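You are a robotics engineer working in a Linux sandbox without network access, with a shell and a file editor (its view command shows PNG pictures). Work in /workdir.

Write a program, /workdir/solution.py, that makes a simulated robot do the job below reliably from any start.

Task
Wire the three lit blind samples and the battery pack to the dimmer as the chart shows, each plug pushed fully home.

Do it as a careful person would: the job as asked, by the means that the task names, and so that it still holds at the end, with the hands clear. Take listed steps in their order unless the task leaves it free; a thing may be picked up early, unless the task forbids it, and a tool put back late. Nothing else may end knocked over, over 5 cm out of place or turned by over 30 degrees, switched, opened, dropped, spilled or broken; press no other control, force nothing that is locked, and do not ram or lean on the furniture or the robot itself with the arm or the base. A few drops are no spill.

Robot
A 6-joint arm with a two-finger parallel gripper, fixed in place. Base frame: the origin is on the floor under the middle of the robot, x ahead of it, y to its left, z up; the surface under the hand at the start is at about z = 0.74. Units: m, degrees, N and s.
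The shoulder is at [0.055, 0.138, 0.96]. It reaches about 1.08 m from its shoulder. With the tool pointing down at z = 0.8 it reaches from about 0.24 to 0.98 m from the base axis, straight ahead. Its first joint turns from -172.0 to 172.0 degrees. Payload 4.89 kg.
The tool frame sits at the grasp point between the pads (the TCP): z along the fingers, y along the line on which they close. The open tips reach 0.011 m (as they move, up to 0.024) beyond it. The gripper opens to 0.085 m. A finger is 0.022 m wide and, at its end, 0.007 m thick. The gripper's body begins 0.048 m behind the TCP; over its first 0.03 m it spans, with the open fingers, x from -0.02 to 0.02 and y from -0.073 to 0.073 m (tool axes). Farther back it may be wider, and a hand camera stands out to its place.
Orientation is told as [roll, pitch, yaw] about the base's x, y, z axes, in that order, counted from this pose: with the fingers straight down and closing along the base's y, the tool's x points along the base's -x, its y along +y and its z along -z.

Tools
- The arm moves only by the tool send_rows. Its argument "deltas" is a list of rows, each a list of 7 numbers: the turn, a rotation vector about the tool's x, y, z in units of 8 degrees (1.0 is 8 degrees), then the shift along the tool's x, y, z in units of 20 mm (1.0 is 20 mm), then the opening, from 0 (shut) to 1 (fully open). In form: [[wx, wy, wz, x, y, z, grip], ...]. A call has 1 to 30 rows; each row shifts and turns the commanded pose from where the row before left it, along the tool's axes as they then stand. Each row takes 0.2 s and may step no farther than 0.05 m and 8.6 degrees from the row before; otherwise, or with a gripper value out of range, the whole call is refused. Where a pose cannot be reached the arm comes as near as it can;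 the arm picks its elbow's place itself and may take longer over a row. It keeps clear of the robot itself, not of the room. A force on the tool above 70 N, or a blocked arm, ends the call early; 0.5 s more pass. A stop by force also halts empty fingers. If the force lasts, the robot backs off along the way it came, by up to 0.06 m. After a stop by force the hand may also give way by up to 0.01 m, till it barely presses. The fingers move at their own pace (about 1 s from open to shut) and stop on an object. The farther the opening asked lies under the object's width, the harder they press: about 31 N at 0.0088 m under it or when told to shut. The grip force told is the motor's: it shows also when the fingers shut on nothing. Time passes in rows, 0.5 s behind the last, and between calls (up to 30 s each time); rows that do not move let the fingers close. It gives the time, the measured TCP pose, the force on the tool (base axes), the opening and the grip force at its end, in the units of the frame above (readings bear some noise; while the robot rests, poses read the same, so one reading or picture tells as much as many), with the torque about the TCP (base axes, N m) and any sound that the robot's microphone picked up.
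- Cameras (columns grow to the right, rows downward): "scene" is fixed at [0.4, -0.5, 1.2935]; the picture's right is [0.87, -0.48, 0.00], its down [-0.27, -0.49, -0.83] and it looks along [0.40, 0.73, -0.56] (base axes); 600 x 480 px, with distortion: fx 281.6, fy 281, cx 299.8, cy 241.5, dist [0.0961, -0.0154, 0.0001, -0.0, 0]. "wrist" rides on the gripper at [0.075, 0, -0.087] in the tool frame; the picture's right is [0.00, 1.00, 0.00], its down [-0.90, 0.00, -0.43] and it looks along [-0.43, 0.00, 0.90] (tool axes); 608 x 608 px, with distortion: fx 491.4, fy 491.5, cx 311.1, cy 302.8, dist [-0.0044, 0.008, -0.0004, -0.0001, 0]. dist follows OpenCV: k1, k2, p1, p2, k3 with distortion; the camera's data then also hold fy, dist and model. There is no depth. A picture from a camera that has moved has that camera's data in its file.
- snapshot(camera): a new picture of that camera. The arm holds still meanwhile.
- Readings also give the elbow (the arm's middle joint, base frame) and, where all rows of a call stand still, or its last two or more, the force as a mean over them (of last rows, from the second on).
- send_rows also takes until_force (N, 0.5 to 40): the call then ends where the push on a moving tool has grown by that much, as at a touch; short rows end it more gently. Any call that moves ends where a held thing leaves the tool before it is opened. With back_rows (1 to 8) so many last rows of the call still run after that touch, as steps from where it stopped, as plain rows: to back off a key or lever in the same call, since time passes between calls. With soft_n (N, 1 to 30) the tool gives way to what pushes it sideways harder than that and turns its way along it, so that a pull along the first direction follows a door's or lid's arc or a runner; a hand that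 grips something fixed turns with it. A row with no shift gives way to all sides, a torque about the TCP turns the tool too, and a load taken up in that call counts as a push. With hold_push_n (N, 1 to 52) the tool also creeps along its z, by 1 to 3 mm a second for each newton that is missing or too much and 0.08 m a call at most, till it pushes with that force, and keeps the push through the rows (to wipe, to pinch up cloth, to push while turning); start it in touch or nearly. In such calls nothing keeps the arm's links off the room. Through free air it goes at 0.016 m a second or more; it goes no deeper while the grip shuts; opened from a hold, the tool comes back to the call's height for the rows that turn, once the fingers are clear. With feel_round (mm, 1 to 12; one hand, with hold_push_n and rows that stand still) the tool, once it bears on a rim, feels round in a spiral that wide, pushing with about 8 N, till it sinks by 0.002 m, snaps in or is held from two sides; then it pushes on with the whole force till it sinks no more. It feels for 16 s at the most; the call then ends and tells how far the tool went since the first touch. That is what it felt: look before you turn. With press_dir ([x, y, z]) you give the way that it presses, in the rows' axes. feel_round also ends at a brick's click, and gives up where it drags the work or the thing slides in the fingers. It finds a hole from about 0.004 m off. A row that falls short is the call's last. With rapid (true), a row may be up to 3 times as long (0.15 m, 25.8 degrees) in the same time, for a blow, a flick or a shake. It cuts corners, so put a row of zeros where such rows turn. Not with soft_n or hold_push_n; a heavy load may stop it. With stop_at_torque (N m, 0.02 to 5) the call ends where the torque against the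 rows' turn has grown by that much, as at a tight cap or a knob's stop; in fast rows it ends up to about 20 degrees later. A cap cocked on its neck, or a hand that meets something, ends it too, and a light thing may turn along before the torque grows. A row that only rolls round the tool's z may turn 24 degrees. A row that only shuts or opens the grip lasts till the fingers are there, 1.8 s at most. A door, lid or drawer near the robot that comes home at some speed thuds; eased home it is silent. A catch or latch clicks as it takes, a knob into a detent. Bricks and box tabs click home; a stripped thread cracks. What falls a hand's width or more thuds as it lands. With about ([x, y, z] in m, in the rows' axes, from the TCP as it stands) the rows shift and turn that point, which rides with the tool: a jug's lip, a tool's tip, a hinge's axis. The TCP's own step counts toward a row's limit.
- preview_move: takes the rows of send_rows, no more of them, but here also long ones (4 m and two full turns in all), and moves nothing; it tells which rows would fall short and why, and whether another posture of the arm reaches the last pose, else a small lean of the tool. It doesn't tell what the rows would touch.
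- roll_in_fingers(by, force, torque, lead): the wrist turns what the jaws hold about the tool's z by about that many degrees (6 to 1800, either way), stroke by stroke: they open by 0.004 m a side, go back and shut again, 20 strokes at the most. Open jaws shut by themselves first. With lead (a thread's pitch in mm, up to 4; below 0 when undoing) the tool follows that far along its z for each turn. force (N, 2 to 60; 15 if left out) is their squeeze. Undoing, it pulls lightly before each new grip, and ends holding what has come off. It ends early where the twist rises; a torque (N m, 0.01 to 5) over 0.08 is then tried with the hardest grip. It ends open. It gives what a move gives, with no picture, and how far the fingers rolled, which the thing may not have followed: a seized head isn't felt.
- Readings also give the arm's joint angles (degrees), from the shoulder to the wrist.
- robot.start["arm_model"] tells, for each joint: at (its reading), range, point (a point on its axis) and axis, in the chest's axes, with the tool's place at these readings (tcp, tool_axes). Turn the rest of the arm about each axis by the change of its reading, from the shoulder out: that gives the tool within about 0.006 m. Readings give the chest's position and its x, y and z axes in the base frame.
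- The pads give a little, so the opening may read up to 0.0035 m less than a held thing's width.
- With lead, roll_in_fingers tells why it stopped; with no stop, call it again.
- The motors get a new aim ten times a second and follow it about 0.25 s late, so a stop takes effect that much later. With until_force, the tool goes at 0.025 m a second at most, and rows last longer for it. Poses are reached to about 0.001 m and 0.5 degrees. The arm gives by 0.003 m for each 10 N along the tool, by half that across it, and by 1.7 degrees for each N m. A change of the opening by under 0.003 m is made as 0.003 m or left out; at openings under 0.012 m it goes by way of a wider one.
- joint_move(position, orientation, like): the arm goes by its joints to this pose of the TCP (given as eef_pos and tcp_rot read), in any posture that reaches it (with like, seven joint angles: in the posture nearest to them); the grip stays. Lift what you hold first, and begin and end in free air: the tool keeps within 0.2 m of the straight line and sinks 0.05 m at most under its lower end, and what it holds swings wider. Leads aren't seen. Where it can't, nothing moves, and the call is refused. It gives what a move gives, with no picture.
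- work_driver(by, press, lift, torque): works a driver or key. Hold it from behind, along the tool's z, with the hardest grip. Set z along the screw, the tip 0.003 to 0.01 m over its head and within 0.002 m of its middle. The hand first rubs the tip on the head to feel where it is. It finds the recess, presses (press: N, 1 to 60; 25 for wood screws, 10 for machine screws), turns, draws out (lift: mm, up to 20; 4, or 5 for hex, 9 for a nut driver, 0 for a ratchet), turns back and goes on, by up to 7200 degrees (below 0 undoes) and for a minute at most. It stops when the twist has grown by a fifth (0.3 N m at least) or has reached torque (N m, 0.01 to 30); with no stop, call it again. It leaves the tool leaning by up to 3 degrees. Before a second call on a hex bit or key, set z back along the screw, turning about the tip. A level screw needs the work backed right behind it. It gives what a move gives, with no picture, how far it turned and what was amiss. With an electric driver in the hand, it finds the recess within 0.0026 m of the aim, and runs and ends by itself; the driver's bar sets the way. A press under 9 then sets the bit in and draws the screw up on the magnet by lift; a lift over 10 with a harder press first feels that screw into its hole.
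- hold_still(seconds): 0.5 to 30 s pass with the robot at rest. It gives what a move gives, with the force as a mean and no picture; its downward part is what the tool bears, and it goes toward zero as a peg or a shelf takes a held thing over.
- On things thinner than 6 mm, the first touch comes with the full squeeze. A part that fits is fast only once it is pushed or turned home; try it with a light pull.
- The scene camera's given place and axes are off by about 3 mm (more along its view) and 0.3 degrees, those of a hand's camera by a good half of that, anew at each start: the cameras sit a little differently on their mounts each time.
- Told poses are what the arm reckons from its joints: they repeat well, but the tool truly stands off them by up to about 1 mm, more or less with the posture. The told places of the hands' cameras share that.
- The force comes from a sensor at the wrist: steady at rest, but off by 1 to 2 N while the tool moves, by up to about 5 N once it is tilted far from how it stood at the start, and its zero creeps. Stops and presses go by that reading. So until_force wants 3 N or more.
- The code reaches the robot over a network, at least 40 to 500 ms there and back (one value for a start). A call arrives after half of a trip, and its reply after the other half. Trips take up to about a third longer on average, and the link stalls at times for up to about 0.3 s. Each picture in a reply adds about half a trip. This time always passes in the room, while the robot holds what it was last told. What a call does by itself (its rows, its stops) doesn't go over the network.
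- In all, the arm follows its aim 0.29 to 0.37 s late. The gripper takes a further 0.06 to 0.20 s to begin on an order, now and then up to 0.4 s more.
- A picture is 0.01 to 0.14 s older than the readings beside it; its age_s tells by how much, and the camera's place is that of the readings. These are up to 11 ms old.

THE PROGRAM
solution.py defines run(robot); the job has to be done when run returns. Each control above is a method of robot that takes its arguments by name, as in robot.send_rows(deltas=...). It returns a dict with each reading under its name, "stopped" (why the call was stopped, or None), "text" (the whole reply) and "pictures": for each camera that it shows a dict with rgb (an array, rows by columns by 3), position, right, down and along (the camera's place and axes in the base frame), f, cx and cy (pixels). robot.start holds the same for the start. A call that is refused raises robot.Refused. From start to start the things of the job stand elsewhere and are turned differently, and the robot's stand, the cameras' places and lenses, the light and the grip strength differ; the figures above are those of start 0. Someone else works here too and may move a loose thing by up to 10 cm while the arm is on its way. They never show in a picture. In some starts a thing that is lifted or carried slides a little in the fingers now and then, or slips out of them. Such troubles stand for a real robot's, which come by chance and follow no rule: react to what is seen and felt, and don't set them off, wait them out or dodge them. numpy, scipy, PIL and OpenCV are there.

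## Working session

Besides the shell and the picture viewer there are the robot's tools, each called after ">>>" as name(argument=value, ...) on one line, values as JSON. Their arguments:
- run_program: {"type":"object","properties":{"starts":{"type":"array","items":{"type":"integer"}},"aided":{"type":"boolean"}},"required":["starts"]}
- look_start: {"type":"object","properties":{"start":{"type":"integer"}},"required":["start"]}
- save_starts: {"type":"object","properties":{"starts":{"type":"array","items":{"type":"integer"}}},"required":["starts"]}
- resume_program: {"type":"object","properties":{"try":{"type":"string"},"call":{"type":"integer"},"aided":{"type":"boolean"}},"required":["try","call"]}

Start 0 reads:
clock: 0.0
eef_pos: [0.4827, 0.1495, 1.1122]
tcp_rot: [0.0, 0.0, 0.0]
wrist_force: [0.0, 0.0, 0.0]
ft_torque: [0.0, 0.0, 0.0]
finger_gap: 0.0851
gripper_force: 0.1
joint angles: [2.1, -8.5, 0.0, 102.4, 93.8, 90.0, 2.1]
elbow: [-0.0031, 0.005, 1.3801]
chest position: [-0.0002, 0.0, 0.96]
chest axes: [[1.0, 0.0, 0.0], [0.0, 1.0, 0.0], [0.0, 0.0, 1.0]]
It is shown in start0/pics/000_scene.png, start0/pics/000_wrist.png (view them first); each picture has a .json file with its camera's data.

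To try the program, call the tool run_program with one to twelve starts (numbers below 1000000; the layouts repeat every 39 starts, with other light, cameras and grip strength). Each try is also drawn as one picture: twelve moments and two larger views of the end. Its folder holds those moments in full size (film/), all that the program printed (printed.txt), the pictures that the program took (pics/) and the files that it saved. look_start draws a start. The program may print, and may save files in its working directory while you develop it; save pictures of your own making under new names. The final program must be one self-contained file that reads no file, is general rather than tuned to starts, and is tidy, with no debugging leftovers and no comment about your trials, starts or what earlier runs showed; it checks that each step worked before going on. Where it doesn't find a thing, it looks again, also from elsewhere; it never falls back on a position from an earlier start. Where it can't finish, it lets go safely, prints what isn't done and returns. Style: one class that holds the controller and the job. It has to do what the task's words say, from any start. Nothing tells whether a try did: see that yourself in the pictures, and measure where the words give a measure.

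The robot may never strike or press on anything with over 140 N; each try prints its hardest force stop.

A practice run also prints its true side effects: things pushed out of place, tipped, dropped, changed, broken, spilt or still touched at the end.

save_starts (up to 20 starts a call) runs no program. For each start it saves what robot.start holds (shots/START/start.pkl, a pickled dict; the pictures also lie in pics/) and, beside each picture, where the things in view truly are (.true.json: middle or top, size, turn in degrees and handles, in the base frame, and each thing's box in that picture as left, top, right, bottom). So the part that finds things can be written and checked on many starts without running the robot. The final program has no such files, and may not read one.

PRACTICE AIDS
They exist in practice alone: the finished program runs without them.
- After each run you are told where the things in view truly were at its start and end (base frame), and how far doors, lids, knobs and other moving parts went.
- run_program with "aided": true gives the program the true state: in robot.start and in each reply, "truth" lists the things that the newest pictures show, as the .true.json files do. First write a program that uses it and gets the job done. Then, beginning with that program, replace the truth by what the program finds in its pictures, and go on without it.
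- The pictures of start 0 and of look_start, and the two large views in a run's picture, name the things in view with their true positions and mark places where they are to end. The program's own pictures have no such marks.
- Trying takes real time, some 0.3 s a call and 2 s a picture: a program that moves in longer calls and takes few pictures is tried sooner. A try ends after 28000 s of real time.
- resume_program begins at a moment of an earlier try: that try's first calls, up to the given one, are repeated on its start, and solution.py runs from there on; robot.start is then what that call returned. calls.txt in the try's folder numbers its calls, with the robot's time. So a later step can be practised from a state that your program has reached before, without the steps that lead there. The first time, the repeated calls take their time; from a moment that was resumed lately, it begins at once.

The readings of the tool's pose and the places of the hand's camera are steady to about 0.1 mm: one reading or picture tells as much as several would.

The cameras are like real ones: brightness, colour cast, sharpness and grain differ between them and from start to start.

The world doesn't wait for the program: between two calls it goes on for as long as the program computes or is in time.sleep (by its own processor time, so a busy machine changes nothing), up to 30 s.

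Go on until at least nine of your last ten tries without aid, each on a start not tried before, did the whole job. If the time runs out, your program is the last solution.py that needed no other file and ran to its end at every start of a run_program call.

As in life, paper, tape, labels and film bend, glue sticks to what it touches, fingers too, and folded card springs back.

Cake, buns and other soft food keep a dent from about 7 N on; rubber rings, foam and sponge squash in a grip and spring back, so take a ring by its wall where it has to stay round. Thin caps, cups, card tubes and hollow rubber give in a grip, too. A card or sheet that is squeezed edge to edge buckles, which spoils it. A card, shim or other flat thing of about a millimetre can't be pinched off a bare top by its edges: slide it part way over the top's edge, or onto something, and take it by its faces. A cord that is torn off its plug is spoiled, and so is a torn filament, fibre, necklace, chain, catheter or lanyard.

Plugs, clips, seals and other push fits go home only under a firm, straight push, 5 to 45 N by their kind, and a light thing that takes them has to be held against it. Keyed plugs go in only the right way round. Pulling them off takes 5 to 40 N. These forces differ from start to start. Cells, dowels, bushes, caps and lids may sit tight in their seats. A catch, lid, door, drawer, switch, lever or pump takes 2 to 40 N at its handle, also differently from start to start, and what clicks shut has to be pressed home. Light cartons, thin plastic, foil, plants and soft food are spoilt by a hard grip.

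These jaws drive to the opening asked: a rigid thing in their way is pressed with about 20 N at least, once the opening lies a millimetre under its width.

```bash
cd /workdir; ls -laR . | head -50; cat start0/pics/*.json; nproc; free -g
```

```text
.:
total 16
drwxr-xr-x  4 agent agent 4096 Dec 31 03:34 .
drwxr-xr-x 22 root  root  4096 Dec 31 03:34 ..
drwxr-xr-x  2 agent agent 4096 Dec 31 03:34 pics
drwxr-xr-x  3 agent agent 4096 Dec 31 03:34 start0

./pics:
total 8
drwxr-xr-x 2 agent agent 4096 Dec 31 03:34 .
drwxr-xr-x 4 agent agent 4096 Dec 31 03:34 ..

./start0:
total 12
drwxr-xr-x 3 agent agent 4096 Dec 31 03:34 .
drwxr-xr-x 4 agent agent 4096 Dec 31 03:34 ..
drwxr-xr-x 2 agent agent 4096 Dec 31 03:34 pics

./start0/pics:
total 824
drwxr-xr-x 2 agent agent   4096 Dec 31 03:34 .
drwxr-xr-x 3 agent agent   4096 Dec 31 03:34 ..
-rw-r--r-- 1 agent agent    268 Jan  1  1970 000_scene.json
-rw-r--r-- 1 agent agent 434435 Jan  1  1970 000_scene.png
-rw-r--r-- 1 agent agent    276 Jan  1  1970 000_wrist.json
-rw-r--r-- 1 agent agent 386181 Jan  1  1970 000_wrist.png
{"position": [0.4, -0.5, 1.2935], "right": [0.8747, -0.4847, 0.0], "down": [-0.271, -0.4891, -0.8291], "along": [0.4018, 0.7252, -0.5592], "f": 281.6, "cx": 299.8, "cy": 241.5, "fy": 281.0, "dist": [0.0961, -0.0154, 0.0001, -0.0, 0], "model": "radial", "age_s": 0.056}{"position": [0.4076, 0.1491, 1.1998], "right": [-0.0001, 1.0, -0.0006], "down": [0.9027, 0.0003, 0.4304], "along": [0.4304, -0.0005, -0.9027], "f": 491.4, "cx": 311.1, "cy": 302.8, "fy": 491.5, "dist": [-0.0044, 0.008, -0.0004, -0.0001, 0], "model": "radial", "age_s": 0.053}2
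               total        used        free      shared  buff/cache   available
Mem:               3           0           3           0           0           3
Swap:              0           0           0
```

View /workdir/start0/pics/000_scene.png

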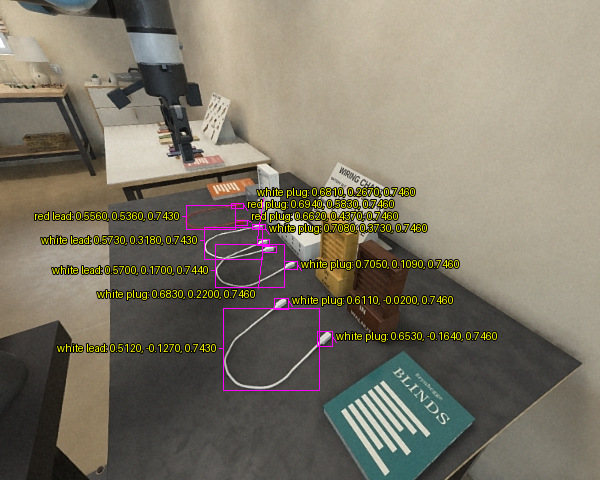

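View /workdir/start0/pics/000_wrist.png

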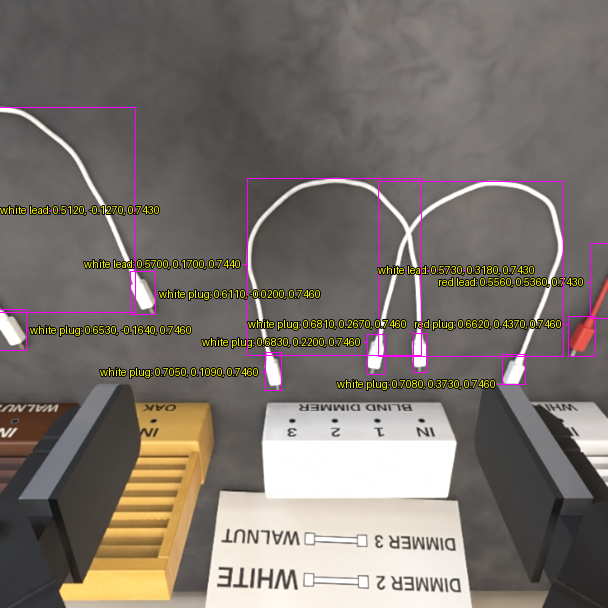

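>>> save_starts(starts=[0,1,2,3,4,5,6,7,8,9,10,11,12,13,14,15,16,17,18,19])

```text
shots/0: start.pkl, pics/000_scene.true.json, pics/000_wrist.true.json
shots/1: start.pkl, pics/000_scene.true.json, pics/000_wrist.true.json
shots/2: start.pkl, pics/000_scene.true.json, pics/000_wrist.true.json
shots/3: start.pkl, pics/000_scene.true.json, pics/000_wrist.true.json
shots/4: start.pkl, pics/000_scene.true.json, pics/000_wrist.true.json
shots/5: start.pkl, pics/000_scene.true.json, pics/000_wrist.true.json
shots/6: start.pkl, pics/000_scene.true.json, pics/000_wrist.true.json
shots/7: start.pkl, pics/000_scene.true.json, pics/000_wrist.true.json
shots/8: start.pkl, pics/000_scene.true.json, pics/000_wrist.true.json
shots/9: start.pkl, pics/000_scene.true.json, pics/000_wrist.true.json
shots/10: start.pkl, pics/000_scene.true.json, pics/000_wrist.true.json
shots/11: start.pkl, pics/000_scene.true.json, pics/000_wrist.true.json
shots/12: start.pkl, pics/000_scene.true.json, pics/000_wrist.true.json
shots/13: start.pkl, pics/000_scene.true.json, pics/000_wrist.true.json
shots/14: start.pkl, pics/000_scene.true.json, pics/000_wrist.true.json
shots/15: start.pkl, pics/000_scene.true.json, pics/000_wrist.true.json
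shots/16: start.pkl, pics/000_scene.true.json, pics/000_wrist.true.json
shots/17: start.pkl, pics/000_scene.true.json, pics/000_wrist.true.json
shots/18: start.pkl, pics/000_scene.true.json, pics/000_wrist.true.json
shots/19: start.pkl, pics/000_scene.true.json, pics/000_wrist.true.json
```

>>> look_start(start=1)

```text
clock: 0.0
eef_pos: [0.5632, 0.0835, 1.0617]
tcp_rot: [0.0, 0.1, -0.1]
wrist_force: [0.0, 0.0, 0.0]
ft_torque: [0.0, 0.0, 0.0]
finger_gap: 0.0853
gripper_force: 0.1
joint angles: [-5.8, 1.2, 0.0, 100.7, 101.8, 90.0, -5.7]
elbow: [0.0691, 0.0061, 1.3849]
chest position: [0.0002, 0.0, 0.9601]
chest axes: [[1.0, -0.0004, 0.0], [0.0004, 1.0, 0.0], [0.0, 0.0, 1.0]]
pictures: runs/002_start1/pics/000_scene.png, runs/002_start1/pics/000_wrist.png
```

>>> save_starts(starts=[20,21,22,23,24,25,26,27,28,29,30,31,32,33,34,35,36,37,38])

```text
shots/20: start.pkl, pics/000_scene.true.json, pics/000_wrist.true.json
shots/21: start.pkl, pics/000_scene.true.json, pics/000_wrist.true.json
shots/22: start.pkl, pics/000_scene.true.json, pics/000_wrist.true.json
shots/23: start.pkl, pics/000_scene.true.json, pics/000_wrist.true.json
shots/24: start.pkl, pics/000_scene.true.json, pics/000_wrist.true.json
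shots/25: start.pkl, pics/000_scene.true.json, pics/000_wrist.true.json
shots/26: start.pkl, pics/000_scene.true.json, pics/000_wrist.true.json
shots/27: start.pkl, pics/000_scene.true.json, pics/000_wrist.true.json
shots/28: start.pkl, pics/000_scene.true.json, pics/000_wrist.true.json
shots/29: start.pkl, pics/000_scene.true.json, pics/000_wrist.true.json
shots/30: start.pkl, pics/000_scene.true.json, pics/000_wrist.true.json
shots/31: start.pkl, pics/000_scene.true.json, pics/000_wrist.true.json
shots/32: start.pkl, pics/000_scene.true.json, pics/000_wrist.true.json
shots/33: start.pkl, pics/000_scene.true.json, pics/000_wrist.true.json
shots/34: start.pkl, pics/000_scene.true.json, pics/000_wrist.true.json
shots/35: start.pkl, pics/000_scene.true.json, pics/000_wrist.true.json
shots/36: start.pkl, pics/000_scene.true.json, pics/000_wrist.true.json
shots/37: start.pkl, pics/000_scene.true.json, pics/000_wrist.true.json
shots/38: start.pkl, pics/000_scene.true.json, pics/000_wrist.true.json
```

```bash
cd /workdir; ls -R shots/0 runs; cat shots/0/pics/*.true.json; python3 -c "
import pickle
d=pickle.load(open('shots/0/start.pkl','rb'))
for k,v in d.items():
    if k=='pictures':
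        for c,p in v.items():
            print(c,{a:(b if a!='rgb' else b.shape) for a,b in p.items()})
    else: print(k,repr(v))
"; python3 -c "import cv2,scipy,numpy,sys;print(cv2.__version__,scipy.__version__,numpy.__version__,sys.version)"; pip list 2>/dev/null; fc-list | head
```

```text
runs:
002_start1

runs/002_start1:
pics

runs/002_start1/pics:
000_scene.json
000_scene.png
000_wrist.json
000_wrist.png

shots/0:
pics
start.pkl

shots/0/pics:
000_scene.json
000_scene.png
000_scene.true.json
000_wrist.json
000_wrist.png
000_wrist.true.json
{"time_s": 0.0, "things": [{"name": "red lead", "centre": [0.556, 0.536, 0.743], "corners": [[0.64, 0.441, 0.746], [0.673, 0.588, 0.746], [0.506, 0.595, 0.742], [0.499, 0.49, 0.742]], "top_z": 0.747, "box": [186, 205, 235, 229]}, {"name": "red plug", "centre": [0.694, 0.583, 0.746], "size": [0.013, 0.013, 0.048], "yaw": -102.0, "tilt": 90, "foot_top_z": [0.74, 0.753], "box": [231, 203, 243, 208]}, {"name": "red plug", "centre": [0.662, 0.437, 0.746], "size": [0.013, 0.013, 0.048], "yaw": -102.0, "tilt": 90, "foot_top_z": [0.74, 0.753], "box": [235, 220, 247, 225]}, {"name": "white lead", "centre": [0.573, 0.318, 0.743], "corners": [[0.661, 0.223, 0.746], [0.686, 0.377, 0.746], [0.525, 0.379, 0.742], [0.523, 0.266, 0.742]], "top_z": 0.747, "box": [204, 227, 262, 259]}, {"name": "white plug", "centre": [0.708, 0.373, 0.746], "size": [0.013, 0.013, 0.048], "yaw": -100.0, "tilt": 90, "foot_top_z": [0.74, 0.753], "box": [252, 224, 265, 229]}, {"name": "white plug", "centre": [0.683, 0.22, 0.746], "size": [0.013, 0.013, 0.048], "yaw": -98.0, "tilt": 90, "foot_top_z": [0.74, 0.753], "box": [262, 246, 276, 252]}, {"name": "white lead", "centre": [0.57, 0.17, 0.744], "corners": [[0.538, 0.101, 0.742], [0.683, 0.105, 0.746], [0.659, 0.265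, 0.746], [0.507, 0.21, 0.744]], "top_z": 0.747, "box": [215, 244, 284, 287]}, {"name": "white plug", "centre": [0.681, 0.267, 0.746], "size": [0.013, 0.013, 0.048], "yaw": -85.0, "tilt": 90, "foot_top_z": [0.74, 0.753], "box": [257, 239, 269, 245]}, {"name": "white plug", "centre": [0.705, 0.109, 0.746], "size": [0.013, 0.013, 0.048], "yaw": -80.0, "tilt": 90, "foot_top_z": [0.74, 0.753], "box": [284, 261, 297, 269]}, {"name": "white lead", "centre": [0.512, -0.127, 0.743], "corners": [[0.484, -0.195, 0.742], [0.632, -0.17, 0.746], [0.59, -0.026, 0.746], [0.44, -0.1, 0.742]], "top_z": 0.747, "box": [223, 308, 319, 390]}, {"name": "white plug", "centre": [0.611, -0.02, 0.746], "size": [0.013, 0.013, 0.048], "yaw": -74.0, "tilt": 90, "foot_top_z": [0.74, 0.753], "box": [274, 298, 288, 309]}, {"name": "white plug", "centre": [0.653, -0.164, 0.746], "size": [0.013, 0.013, 0.048], "yaw": -74.0, "tilt": 90, "foot_top_z": [0.74, 0.753], "box": [317, 331, 332, 346]}]}{"time_s": 0.0, "things": [{"name": "red lead", "centre": [0.556, 0.536, 0.743], "corners": [[0.64, 0.441, 0.746], [0.673, 0.588, 0.746], [0.506, 0.595, 0.742], [0.499, 0.49, 0.742]], "top_z": 0.747, "box": [590, 243, 625, 318]}, {"name": "red plug", "centre": [0.694, 0.583, 0.746], "size": [0.013, 0.013, 0.048], "yaw": -102.0, "tilt": 90, "foot_top_z": [0.74, 0.753]}, {"name": "red plug", "centre": [0.662, 0.437, 0.746], "size": [0.013, 0.013, 0.048], "yaw": -102.0, "tilt": 90, "foot_top_z": [0.74, 0.753], "box": [568, 316, 595, 356]}, {"name": "white lead", "centre": [0.573, 0.318, 0.743], "corners": [[0.661, 0.223, 0.746], [0.686, 0.377, 0.746], [0.525, 0.379, 0.742], [0.523, 0.266, 0.742]], "top_z": 0.747, "box": [378, 181, 563, 356]}, {"name": "white plug", "centre": [0.708, 0.373, 0.746], "size": [0.013, 0.013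, 0.048], "yaw": -100.0, "tilt": 90, "foot_top_z": [0.74, 0.753], "box": [502, 354, 525, 384]}, {"name": "white plug", "centre": [0.683, 0.22, 0.746], "size": [0.013, 0.013, 0.048], "yaw": -98.0, "tilt": 90, "foot_top_z": [0.74, 0.753], "box": [367, 334, 384, 374]}, {"name": "white lead", "centre": [0.57, 0.17, 0.744], "corners": [[0.538, 0.101, 0.742], [0.683, 0.105, 0.746], [0.659, 0.265, 0.746], [0.507, 0.21, 0.744]], "top_z": 0.747, "box": [247, 178, 421, 355]}, {"name": "white plug", "centre": [0.681, 0.267, 0.746], "size": [0.013, 0.013, 0.048], "yaw": -85.0, "tilt": 90, "foot_top_z": [0.74, 0.753], "box": [413, 333, 426, 372]}, {"name": "white plug", "centre": [0.705, 0.109, 0.746], "size": [0.013, 0.013, 0.048], "yaw": -80.0, "tilt": 90, "foot_top_z": [0.74, 0.753], "box": [265, 352, 281, 390]}, {"name": "white lead", "centre": [0.512, -0.127, 0.743], "corners": [[0.484, -0.195, 0.742], [0.632, -0.17, 0.746], [0.59, -0.026, 0.746], [0.44, -0.1, 0.742]], "top_z": 0.747, "box": [-3, 107, 135, 312]}, {"name": "white plug", "centre": [0.611, -0.02, 0.746], "size": [0.013, 0.013, 0.048], "yaw": -74.0, "tilt": 90, "foot_top_z": [0.74, 0.753], "box": [130, 271, 155, 314]}, {"name": "white plug", "centre": [0.653, -0.164, 0.746], "size": [0.013, 0.013, 0.048], "yaw": -74.0, "tilt": 90, "foot_top_z": [0.74, 0.753], "box": [-2, 309, 26, 350]}]}stopped None
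text 'clock: 0.0\neef_pos: [0.4827, 0.1495, 1.1122]\ntcp_rot: [0.0, 0.0, 0.0]\nwrist_force: [0.0, 0.0, 0.0]\nft_torque: [0.0, 0.0, 0.0]\nfinger_gap: 0.0851\ngripper_force: 0.1\njoint angles: [2.1, -8.5, 0.0, 102.4, 93.8, 90.0, 2.1]\nelbow: [-0.0031, 0.005, 1.3801]\nchest position: [-0.0002, 0.0, 0.96]\nchest axes: [[1.0, 0.0, 0.0], [0.0, 1.0, 0.0], [0.0, 0.0, 1.0]]'
clock 0.0
eef_pos [0.4827, 0.1495, 1.1122]
tcp_rot [0.0, 0.0, 0.0]
wrist_force [0.0, 0.0, 0.0]
ft_torque [0.0, 0.0, 0.0]
finger_gap 0.0851
gripper_force 0.1
joint angles [2.1, -8.5, 0.0, 102.4, 93.8, 90.0, 2.1]
elbow [-0.0031, 0.005, 1.3801]
chest position [-0.0002, 0.0, 0.96]
chest axes [[1.0, 0.0, 0.0], [0.0, 1.0, 0.0], [0.0, 0.0, 1.0]]
scene {'position': array([ 0.4   , -0.5   ,  1.2935]), 'right': array([ 0.8747, -0.4847,  0.    ]), 'down': array([-0.271 , -0.4891, -0.8291]), 'along': array([ 0.4018,  0.7252, -0.5592]), 'f': 281.6, 'cx': 299.8, 'cy': 241.5, 'fy': 281.0, 'dist': array([ 0.0961, -0.0154,  0.0001, -0.    ,  0.    ]), 'model': 'radial', 'age_s': 0.056, 'rgb': (480, 600, 3)}
wrist {'position': array([0.4076, 0.1491, 1.1998]), 'right': array([-1.e-04,  1.e+00, -6.e-04]), 'down': array([9.027e-01, 3.000e-04, 4.304e-01]), 'along': array([ 4.304e-01, -5.000e-04, -9.027e-01]), 'f': 491.4, 'cx': 311.1, 'cy': 302.8, 'fy': 491.5, 'dist': array([-0.0044,  0.008 , -0.0004, -0.0001,  0.    ]), 'model': 'radial', 'age_s': 0.053, 'rgb': (608, 608, 3)}
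arm_model {'at': [2.09, -8.55, 0.0, 102.36, 93.81, 90.0, 2.07], 'range': [[-170.0, 170.0], [-95.0, 112.0], [0.0, 0.0], [2.0, 164.0], [-66.0, 273.0], [-170.0, 170.0], [-175.0, 175.0]], 'point': [[0.06, 0.0, 0.0], [0.055, 0.1379, 0.0], [0.055, 0.1379, 0.0], [-0.0034, 0.0047, 0.4203], [0.3875, 0.0189, 0.3942], [0.3829, 0.1458, 0.3942], [0.4828, 0.1495, 0.2942]], 'axis': [[0.0, 0.0, 1.0], [-0.0364, 0.9993, 0.0], [0.0, 0.0, 0.0], [-0.0364, 0.9993, 0.0], [0.0364, -0.9993, 0.0], [-0.9993, -0.0364, 0.0], [0.0, 0.0001, -1.0]], 'slides': [False, False, False, False, False, False, False], 'tcp': [0.4828, 0.1495, 0.1522], 'tool_axes': [[-1.0, -0.0003, 0.0], [-0.0003, 1.0, 0.0001], [0.0, 0.0001, -1.0]]}
4.12.0 1.16.1 2.3.5 3.13.15 (main, Aug  5 2026, 12:25:43) [GCC 15.3.0]bash: fc-list: command not found
```

```bash
cd /workdir; mkdir -p dev; cat > dev/mont.py <<'E'
import sys,cv2,numpy as np
def mont(files,out,cols,scale=1.0,lab=True):
    ims=[]
    for f in files:
        im=cv2.imread(f) if isinstance(f,str) else f
        if scale!=1: im=cv2.resize(im,None,fx=scale,fy=scale,interpolation=cv2.INTER_AREA if scale<1 else cv2.INTER_CUBIC)
        if isinstance(f,str) and lab: cv2.putText(im,f[-34:],(3,14),0,0.45,(0,255,0),1)
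        ims.append(im)
    h=max(i.shape[0] for i in ims);w=max(i.shape[1] for i in ims)
    rows=(len(ims)+cols-1)//cols
    M=np.zeros((rows*h,cols*w,3),np.uint8)
    for k,i in enumerate(ims):
        M[k//cols*h:k//cols*h+i.shape[0],k%cols*w:k%cols*w+i.shape[1]]=i
    cv2.imwrite(out,M)
if __name__=='__main__':
    mont(sys.argv[4:],sys.argv[1],int(sys.argv[2]),float(sys.argv[3]))
E
python3 dev/mont.py dev/a.png 3 1 shots/{0,1,2,3,4,5}/pics/000_scene.png;python3 dev/mont.py dev/b.png 3 1 shots/{0,1,2,3,4,5}/pics/000_wrist.png
```

```text
(no output)
```

View /workdir/dev/a.png

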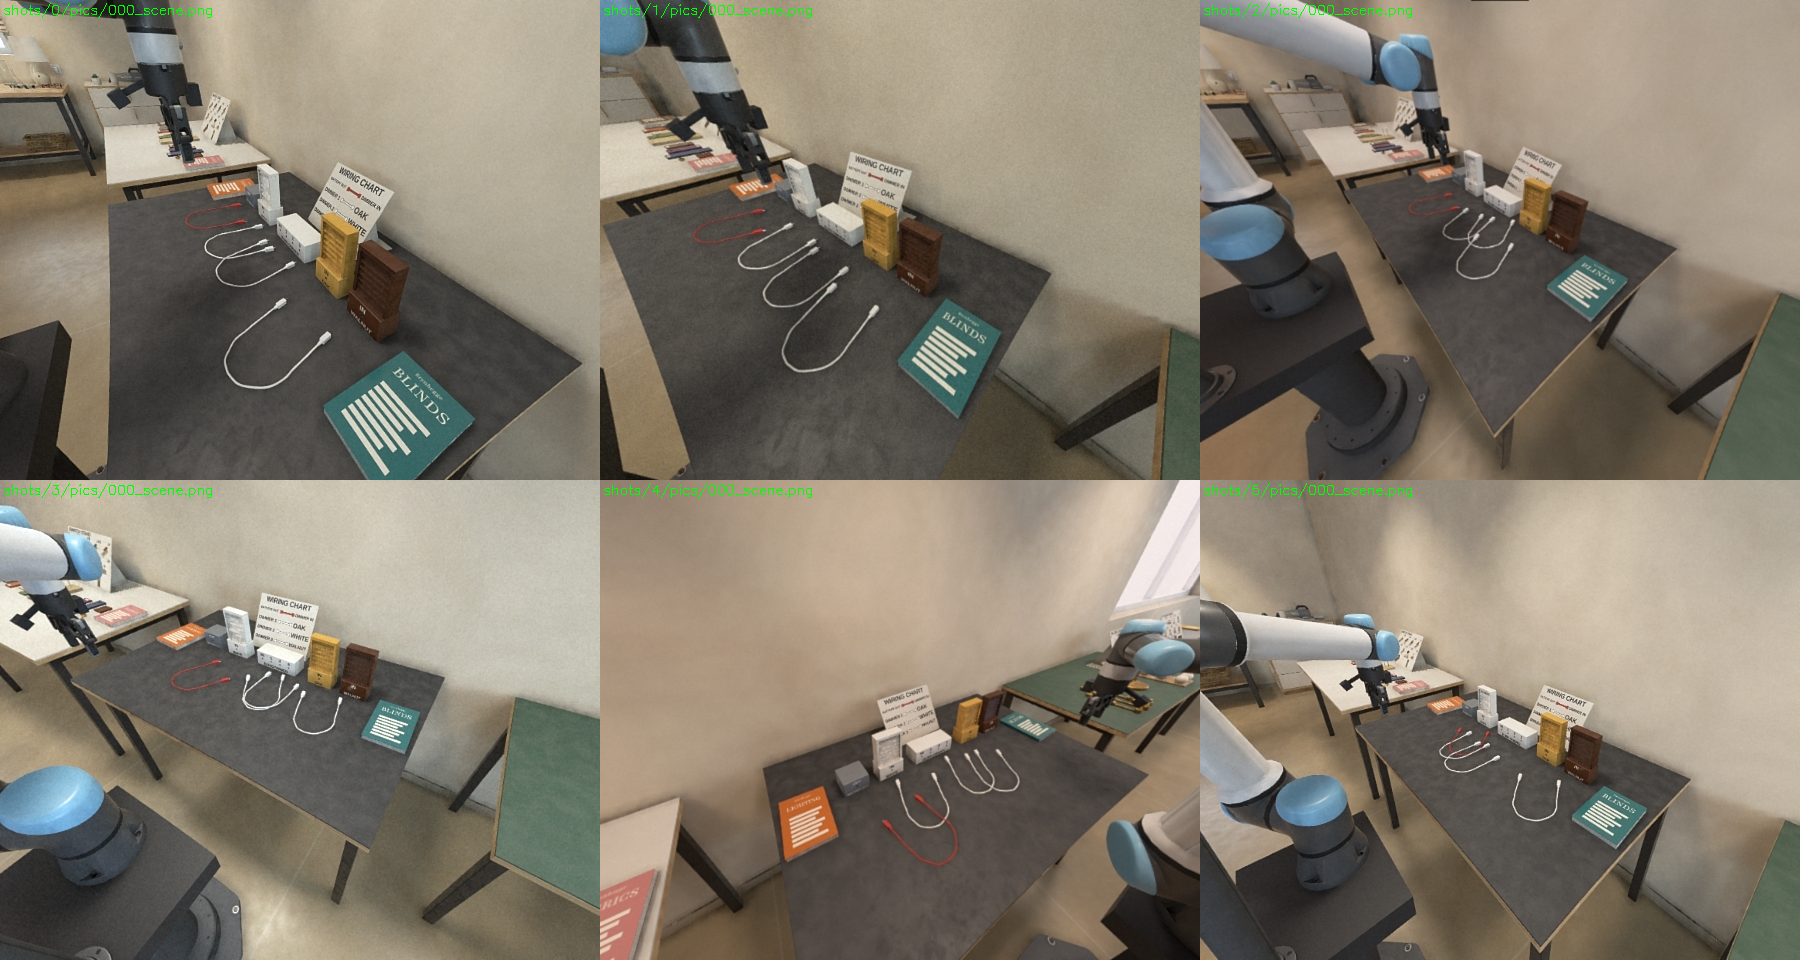

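View /workdir/dev/b.png

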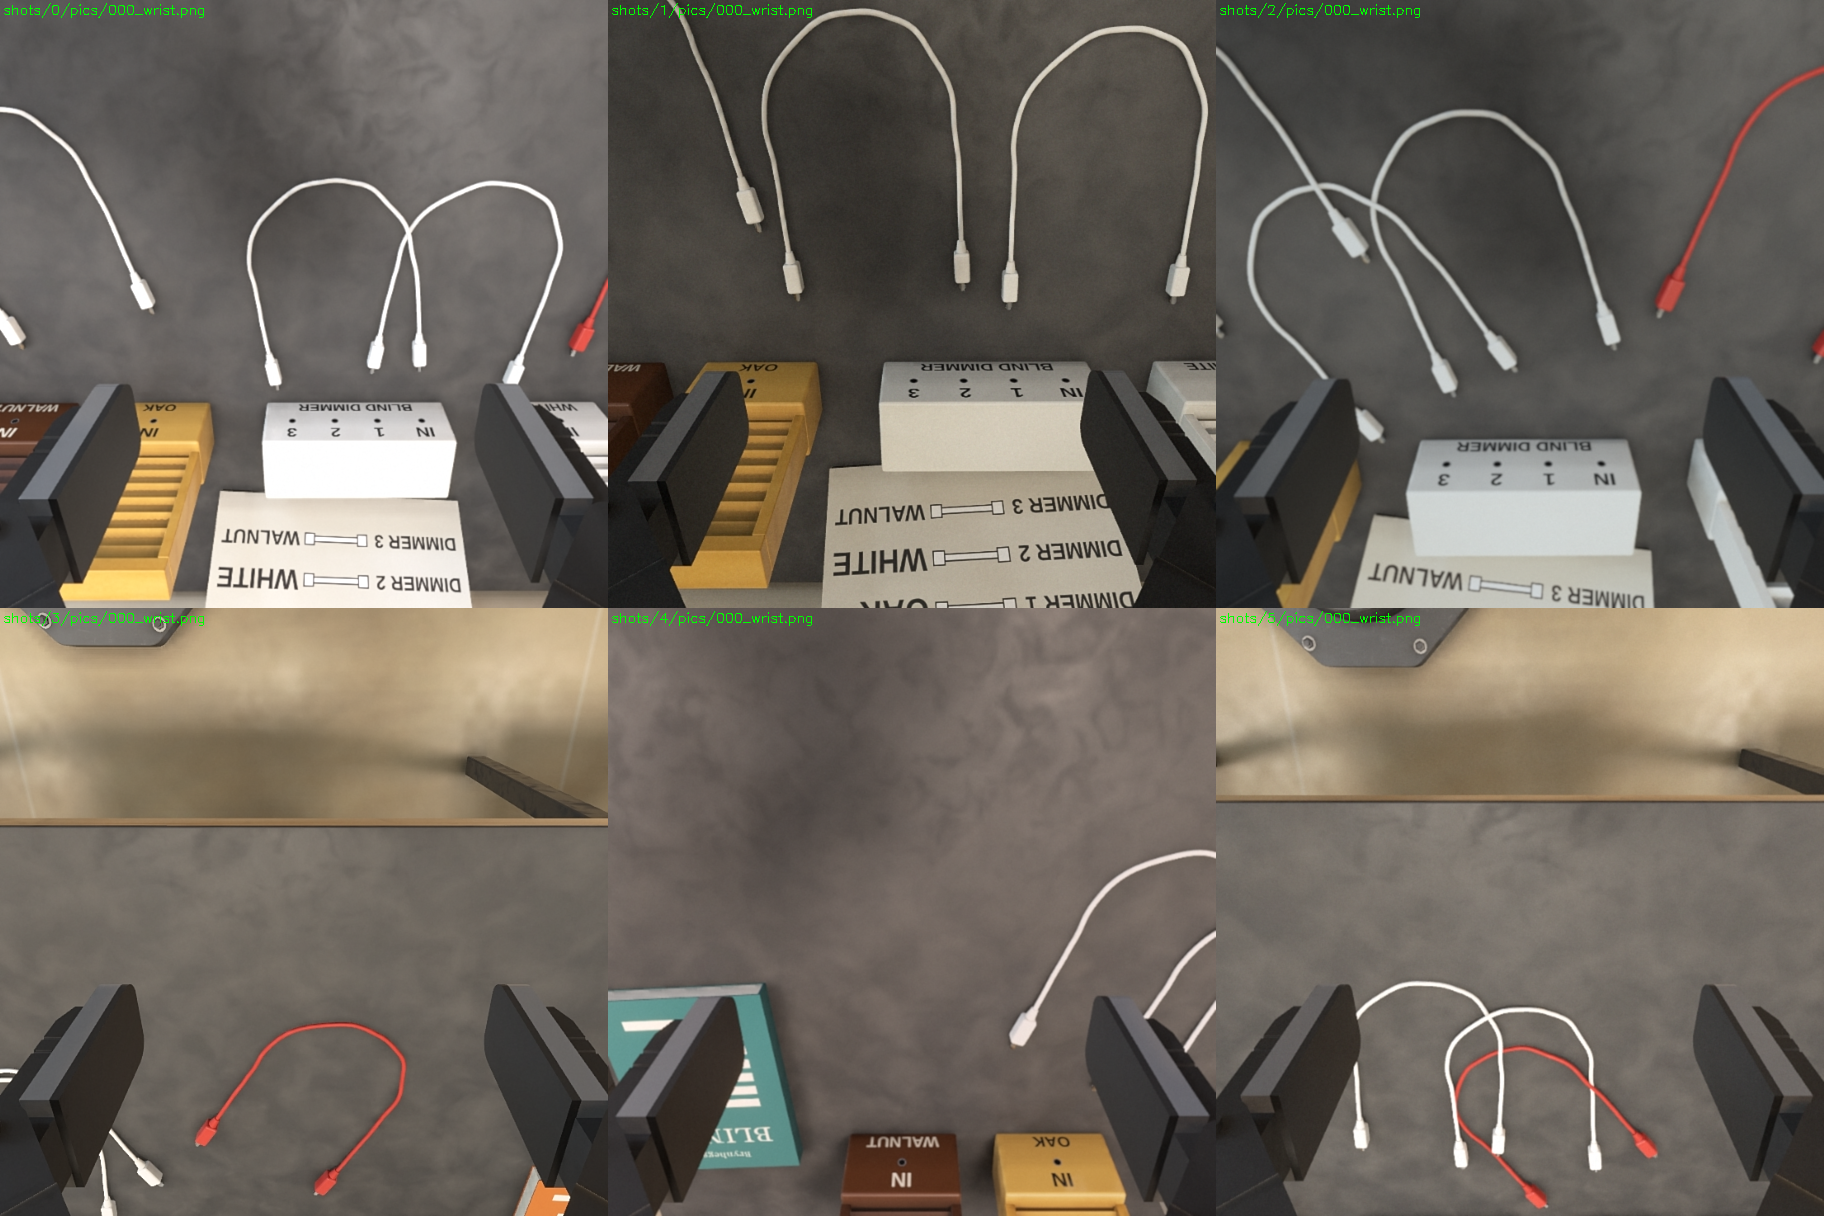

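```bash
cd /workdir; cat > dev/crop.py <<'E'
import sys,cv2,numpy as np,pickle,json
sys.path.insert(0,'dev')
from mont import mont
ims=[]
for s in range(39):
    d=pickle.load(open(f'shots/{s}/start.pkl','rb'))
    t=json.load(open(f'shots/{s}/pics/000_scene.true.json'))['things']
    b=np.array([x['box'] for x in t if 'box' in x])
    cx=(b[:,0].min()+b[:,2].max())//2+20; cy=(b[:,1].min()+b[:,3].max())//2-25
    im=cv2.imread(f'shots/{s}/pics/000_scene.png')
    im=cv2.getRectSubPix(im,(260,220),(float(cx),float(cy)))
    im=cv2.resize(im,None,fx=1.8,fy=1.8,interpolation=cv2.INTER_CUBIC)
    cv2.putText(im,str(s),(3,20),0,0.7,(0,255,0),2)
    ims.append(im)
    P=np.array([x['centre'] for x in t if 'plug' in x['name']])
    print(s,d['eef_pos'],d['tcp_rot'],d['chest position'],d['arm_model']['point'][1],len(t),P.min(0),P.max(0),d['pictures']['wrist']['f'],d['pictures']['wrist']['rgb'].shape, np.round(d['pictures']['wrist']['position']-d['eef_pos'],4),np.round(d['pictures']['wrist']['along'],3))
mont(ims[6:22],'dev/a.png',4);mont(ims[22:38],'dev/b.png',4)
E
python3 dev/crop.py
```

```text
0 [0.4827, 0.1495, 1.1122] [0.0, 0.0, 0.0] [-0.0002, 0.0, 0.96] [0.055, 0.1379, 0.0] 12 [ 0.611 -0.164  0.746] [0.708 0.583 0.746] 491.4 (608, 608, 3) [-0.0751 -0.0004  0.0876] [ 0.43  -0.    -0.903]
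1 [0.5632, 0.0835, 1.0617] [0.0, 0.1, -0.1] [0.0002, 0.0, 0.9601] [0.0739, 0.1373, 0.0] 12 [ 0.574 -0.203  0.746] [0.666 0.498 0.746] 491.4 (608, 608, 3) [-0.0755  0.0003  0.0876] [ 0.428  0.    -0.904]
2 [0.5504, 0.1041, 1.027] [0.0, 0.0, 0.0] [-0.0, -0.0001, 0.9599] [0.0684, 0.1377, 0.0] 12 [ 0.594 -0.167  0.746] [0.777 0.363 0.747] 491.4 (608, 608, 3) [-0.075   0.0004  0.0876] [ 0.43   0.001 -0.903]
3 [0.3526, 0.3906, 1.0288] [0.0, 0.0, 0.0] [0.0001, -0.0001, 0.96] [-0.0236, 0.1098, 0.0] 12 [ 0.713 -0.193  0.746] [0.86  0.406 0.746] 491.4 (608, 608, 3) [-0.0751  0.0004  0.0875] [ 0.43  -0.    -0.903]
4 [0.453, -0.2532, 1.0141] [0.0, 0.0, 0.0] [0.0002, 0.0001, 0.9599] [0.1649, 0.0896, 0.0] 13 [ 0.622 -0.16   0.746] [0.75  0.444 0.746] 491.4 (608, 608, 3) [-0.0756 -0.0008  0.0875] [ 0.429  0.    -0.903]
5 [0.3218, 0.3103, 1.0401] [0.0, 0.0, -0.1] [-0.0, 0.0, 0.9599] [-0.0103, 0.1187, 0.0] 12 [ 0.685 -0.154  0.746] [0.8   0.442 0.747] 491.4 (608, 608, 3) [-0.0758  0.0003  0.0875] [ 0.432 -0.001 -0.902]
6 [0.6102, -0.0308, 1.0199] [0.1, 0.0, 0.0] [-0.0, -0.0002, 0.9599] [0.101, 0.1318, 0.0] 12 [ 0.71  -0.189  0.746] [0.85  0.433 0.747] 491.4 (608, 608, 3) [-0.0746  0.0001  0.0876] [ 0.429  0.001 -0.903]
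7 [0.5148, -0.2724, 1.0217] [0.0, 0.0, 0.0] [0.0, -0.0, 0.9599] [0.1585, 0.0966, 0.0] 13 [ 0.724 -0.186  0.746] [0.844 0.477 0.746] 491.4 (608, 608, 3) [-0.0747 -0.0004  0.0877] [ 0.431  0.001 -0.902]
8 [0.6116, 0.1535, 1.1055] [0.1, 0.0, 0.0] [0.0, -0.0, 0.96] [0.0552, 0.1379, 0.0] 12 [ 0.72  -0.355  0.746] [0.799 0.429 0.746] 491.4 (608, 608, 3) [-0.0746 -0.0001  0.0877] [ 0.429  0.001 -0.903]
9 [0.6308, 0.0951, 1.0619] [0.0, 0.0, -0.1] [-0.0, 0.0002, 0.9599] [0.0693, 0.1377, 0.0] 12 [ 0.688 -0.21   0.746] [0.831 0.35  0.746] 491.4 (608, 608, 3) [-0.0753  0.0007  0.0875] [ 0.429 -0.001 -0.903]
10 [0.5346, 0.2835, 1.0795] [0.0, -0.1, 0.1] [0.0001, 0.0001, 0.9602] [0.02, 0.1321, 0.0] 12 [ 0.547 -0.114  0.746] [0.658 0.502 0.746] 491.4 (608, 608, 3) [-0.0747 -0.0004  0.0876] [ 0.431 -0.    -0.902]
11 [0.4446, 0.1914, 1.0926] [0.0, -0.1, 0.0] [0.0002, 0.0, 0.9599] [0.0401, 0.1366, 0.0] 12 [ 0.715 -0.149  0.746] [0.855 0.423 0.746] 491.4 (608, 608, 3) [-0.0756 -0.0004  0.0874] [ 0.43  -0.002 -0.903]
12 [0.5551, -0.0349, 1.0834] [-0.1, 0.0, 0.0] [-0.0001, -0.0001, 0.96] [0.1064, 0.13, 0.0] 12 [ 0.68  -0.203  0.746] [0.776 0.349 0.747] 491.4 (608, 608, 3) [-0.0755 -0.0002  0.0874] [ 0.428 -0.001 -0.904]
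13 [0.4464, -0.1588, 1.0535] [-0.1, -0.1, 0.0] [-0.0, -0.0001, 0.96] [0.1506, 0.1041, 0.0] 12 [ 0.657 -0.169  0.746] [0.837 0.495 0.747] 491.4 (608, 608, 3) [-0.0757 -0.0003  0.0875] [ 0.432 -0.    -0.902]
14 [0.572, 0.1484, 1.0138] [0.0, 0.0, -0.1] [-0.0, -0.0001, 0.96] [0.0561, 0.1379, 0.0] 12 [ 0.564 -0.169  0.746] [0.766 0.518 0.747] 491.4 (608, 608, 3) [-0.075  -0.0002  0.0872] [ 0.432 -0.002 -0.902]
15 [0.3163, 0.5508, 1.0371] [0.0, 0.0, 0.0] [-0.0, 0.0, 0.9601] [-0.0493, 0.0843, 0.0] 12 [ 0.668 -0.053  0.746] [0.794 0.617 0.747] 491.4 (608, 608, 3) [-0.0748  0.0005  0.0876] [ 0.429 -0.001 -0.903]
16 [0.3559, 0.4874, 1.0171] [0.0, 0.1, 0.0] [-0.0002, -0.0001, 0.96] [-0.0379, 0.0973, 0.0] 12 [ 0.615 -0.315  0.746] [0.726 0.357 0.747] 491.4 (608, 608, 3) [-0.0754  0.0006  0.0877] [ 0.428 -0.    -0.904]
17 [0.5129, 0.3374, 1.0484] [0.0, 0.1, 0.0] [0.0002, 0.0001, 0.9603] [0.0061, 0.1271, 0.0] 12 [ 0.708 -0.147  0.746] [0.807 0.518 0.746] 491.4 (608, 608, 3) [-0.0749 -0.0008  0.0874] [ 0.429 -0.002 -0.903]
18 [0.5511, -0.0164, 1.1014] [0.0, 0.0, 0.0] [-0.0, -0.0, 0.96] [0.102, 0.1314, 0.0] 12 [ 0.585 -0.159  0.746] [0.665 0.487 0.746] 491.4 (608, 608, 3) [-0.0749  0.0004  0.0872] [ 0.43   0.001 -0.903]
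19 [0.5304, -0.1102, 1.0572] [0.0, 0.0, 0.1] [-0.0001, -0.0, 0.9601] [0.1275, 0.1204, 0.0] 12 [ 0.712 -0.337  0.746] [0.86  0.401 0.747] 491.4 (608, 608, 3) [-0.0746  0.0005  0.0876] [ 0.43  -0.    -0.903]
20 [0.5192, 0.1765, 1.058] [0.0, -0.1, 0.1] [0.0001, 0.0003, 0.96] [0.0474, 0.1374, 0.0] 12 [ 0.661 -0.075  0.746] [0.797 0.568 0.746] 491.4 (608, 608, 3) [-0.0753  0.0004  0.0874] [ 0.432  0.001 -0.902]
21 [0.3012, 0.354, 1.062] [0.0, 0.0, 0.0] [-0.0002, -0.0, 0.96] [-0.0241, 0.1094, 0.0] 12 [ 0.686 -0.127  0.746] [0.848 0.361 0.746] 491.4 (608, 608, 3) [-0.0753  0.0006  0.0875] [ 0.432 -0.001 -0.902]
22 [0.497, 0.3145, 1.0677] [0.0, 0.2, 0.0] [0.0, 0.0002, 0.9598] [0.0097, 0.1285, 0.0] 12 [ 0.645 -0.241  0.746] [0.804 0.492 0.746] 491.4 (608, 608, 3) [-0.0752 -0.0004  0.088 ] [ 0.427 -0.    -0.904]
23 [0.6189, -0.1824, 1.0639] [0.0, 0.0, 0.0] [-0.0001, 0.0, 0.96] [0.1316, 0.118, 0.0] 13 [ 0.667 -0.106  0.746] [0.741 0.594 0.746] 491.4 (608, 608, 3) [-0.075   0.0005  0.0879] [ 0.428 -0.002 -0.904]
24 [0.406, 0.3201, 1.0081] [0.0, 0.0, 0.0] [-0.0002, 0.0002, 0.9601] [-0.001, 0.1238, 0.0] 12 [ 0.676 -0.128  0.746] [0.734 0.625 0.746] 491.4 (608, 608, 3) [-0.0753 -0.0006  0.0876] [ 0.429  0.001 -0.903]
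25 [0.3368, 0.4157, 1.0483] [0.0, 0.0, 0.0] [-0.0001, 0.0, 0.9598] [-0.0302, 0.1045, 0.0] 12 [ 0.581 -0.102  0.746] [0.731 0.502 0.747] 491.4 (608, 608, 3) [-0.0753  0.0004  0.0876] [ 0.432  0.001 -0.902]
26 [0.4839, -0.3446, 1.0486] [0.0, 0.0, 0.0] [0.0, 0.0001, 0.9601] [0.1707, 0.0825, 0.0] 13 [ 0.673 -0.279  0.746] [0.749 0.35  0.746] 491.4 (608, 608, 3) [-0.0745 -0.0004  0.0874] [ 0.43  -0.001 -0.903]
27 [0.3976, 0.3662, 1.047] [-0.1, 0.1, 0.0] [-0.0002, 0.0001, 0.9599] [-0.0127, 0.1173, 0.0] 12 [ 0.606 -0.347  0.746] [0.691 0.432 0.746] 491.4 (608, 608, 3) [-0.0745  0.0004  0.0879] [ 0.429 -0.002 -0.903]
28 [0.3796, 0.2465, 1.0055] [0.0, 0.0, 0.0] [-0.0, -0.0, 0.9602] [0.0168, 0.1311, 0.0] 12 [ 0.566 -0.159  0.746] [0.701 0.453 0.747] 491.4 (608, 608, 3) [-0.075   0.0004  0.0879] [ 0.429  0.    -0.903]
29 [0.3285, 0.3348, 1.1136] [0.0, 0.0, 0.0] [0.0, -0.0, 0.9601] [-0.0153, 0.1157, 0.0] 12 [ 0.727 -0.258  0.746] [0.779 0.378 0.746] 491.4 (608, 608, 3) [-0.0745  0.0002  0.0873] [ 0.432 -0.    -0.902]
30 [0.3998, -0.2741, 1.0717] [0.0, 0.0, 0.0] [0.0002, -0.0002, 0.9597] [0.1754, 0.0757, 0.0] 12 [ 0.546 -0.245  0.746] [0.698 0.37  0.747] 491.4 (608, 608, 3) [-0.0755  0.0004  0.0877] [ 0.43   0.001 -0.903]
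31 [0.4426, 0.35, 1.1057] [0.0, 0.1, -0.1] [-0.0, 0.0002, 0.9599] [-0.0037, 0.1224, 0.0] 12 [ 0.678 -0.224  0.746] [0.781 0.437 0.747] 491.4 (608, 608, 3) [-0.0744  0.0001  0.0878] [ 0.431 -0.    -0.902]
32 [0.5718, 0.1477, 1.0806] [-0.1, 0.0, -0.1] [0.0001, -0.0, 0.96] [0.0562, 0.1379, 0.0] 12 [ 0.58  -0.198  0.746] [0.723 0.568 0.746] 491.4 (608, 608, 3) [-0.0752  0.0006  0.0874] [ 0.43  -0.001 -0.903]
33 [0.5958, 0.0271, 1.0257] [-0.1, -0.1, 0.0] [0.0, -0.0001, 0.96] [0.0876, 0.1352, 0.0] 12 [ 0.652 -0.184  0.746] [0.798 0.457 0.746] 491.4 (608, 608, 3) [-0.0747  0.0002  0.0876] [ 0.431 -0.001 -0.902]
34 [0.3838, 0.2905, 1.0973] [0.0, 0.0, 0.0] [-0.0001, -0.0, 0.96] [0.004, 0.1261, 0.0] 12 [ 0.578 -0.147  0.746] [0.751 0.477 0.747] 491.4 (608, 608, 3) [-0.0753  0.0005  0.0877] [ 0.43  -0.    -0.903]
35 [0.5176, -0.3329, 1.0492] [0.0, 0.1, 0.0] [0.0001, -0.0001, 0.9599] [0.1653, 0.0892, 0.0] 13 [ 0.615 -0.281  0.746] [0.779 0.291 0.746] 491.4 (608, 608, 3) [-0.0747  0.0001  0.0873] [ 0.43  -0.    -0.903]
36 [0.3114, 0.5132, 1.0397] [0.0, -0.1, -0.1] [0.0, -0.0001, 0.9599] [-0.0463, 0.088, 0.0] 12 [ 0.597 -0.202  0.746] [0.7   0.535 0.746] 491.4 (608, 608, 3) [-0.0748  0.0005  0.0876] [ 0.43  -0.    -0.903]
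37 [0.3492, 0.2906, 1.0644] [0.0, 0.1, 0.0] [0.0, -0.0001, 0.9597] [-0.0006, 0.124, 0.0] 12 [ 0.729 -0.274  0.746] [0.84  0.365 0.746] 491.4 (608, 608, 3) [-0.0752  0.0002  0.0878] [ 0.429  0.001 -0.903]
38 [0.4862, -0.2438, 1.0104] [0.0, 0.0, 0.0] [-0.0001, 0.0001, 0.9601] [0.1586, 0.0966, 0.0] 13 [ 0.67  -0.14   0.746] [0.797 0.436 0.747] 491.4 (608, 608, 3) [-0.0744  0.      0.0876] [ 0.43  -0.    -0.903]
```

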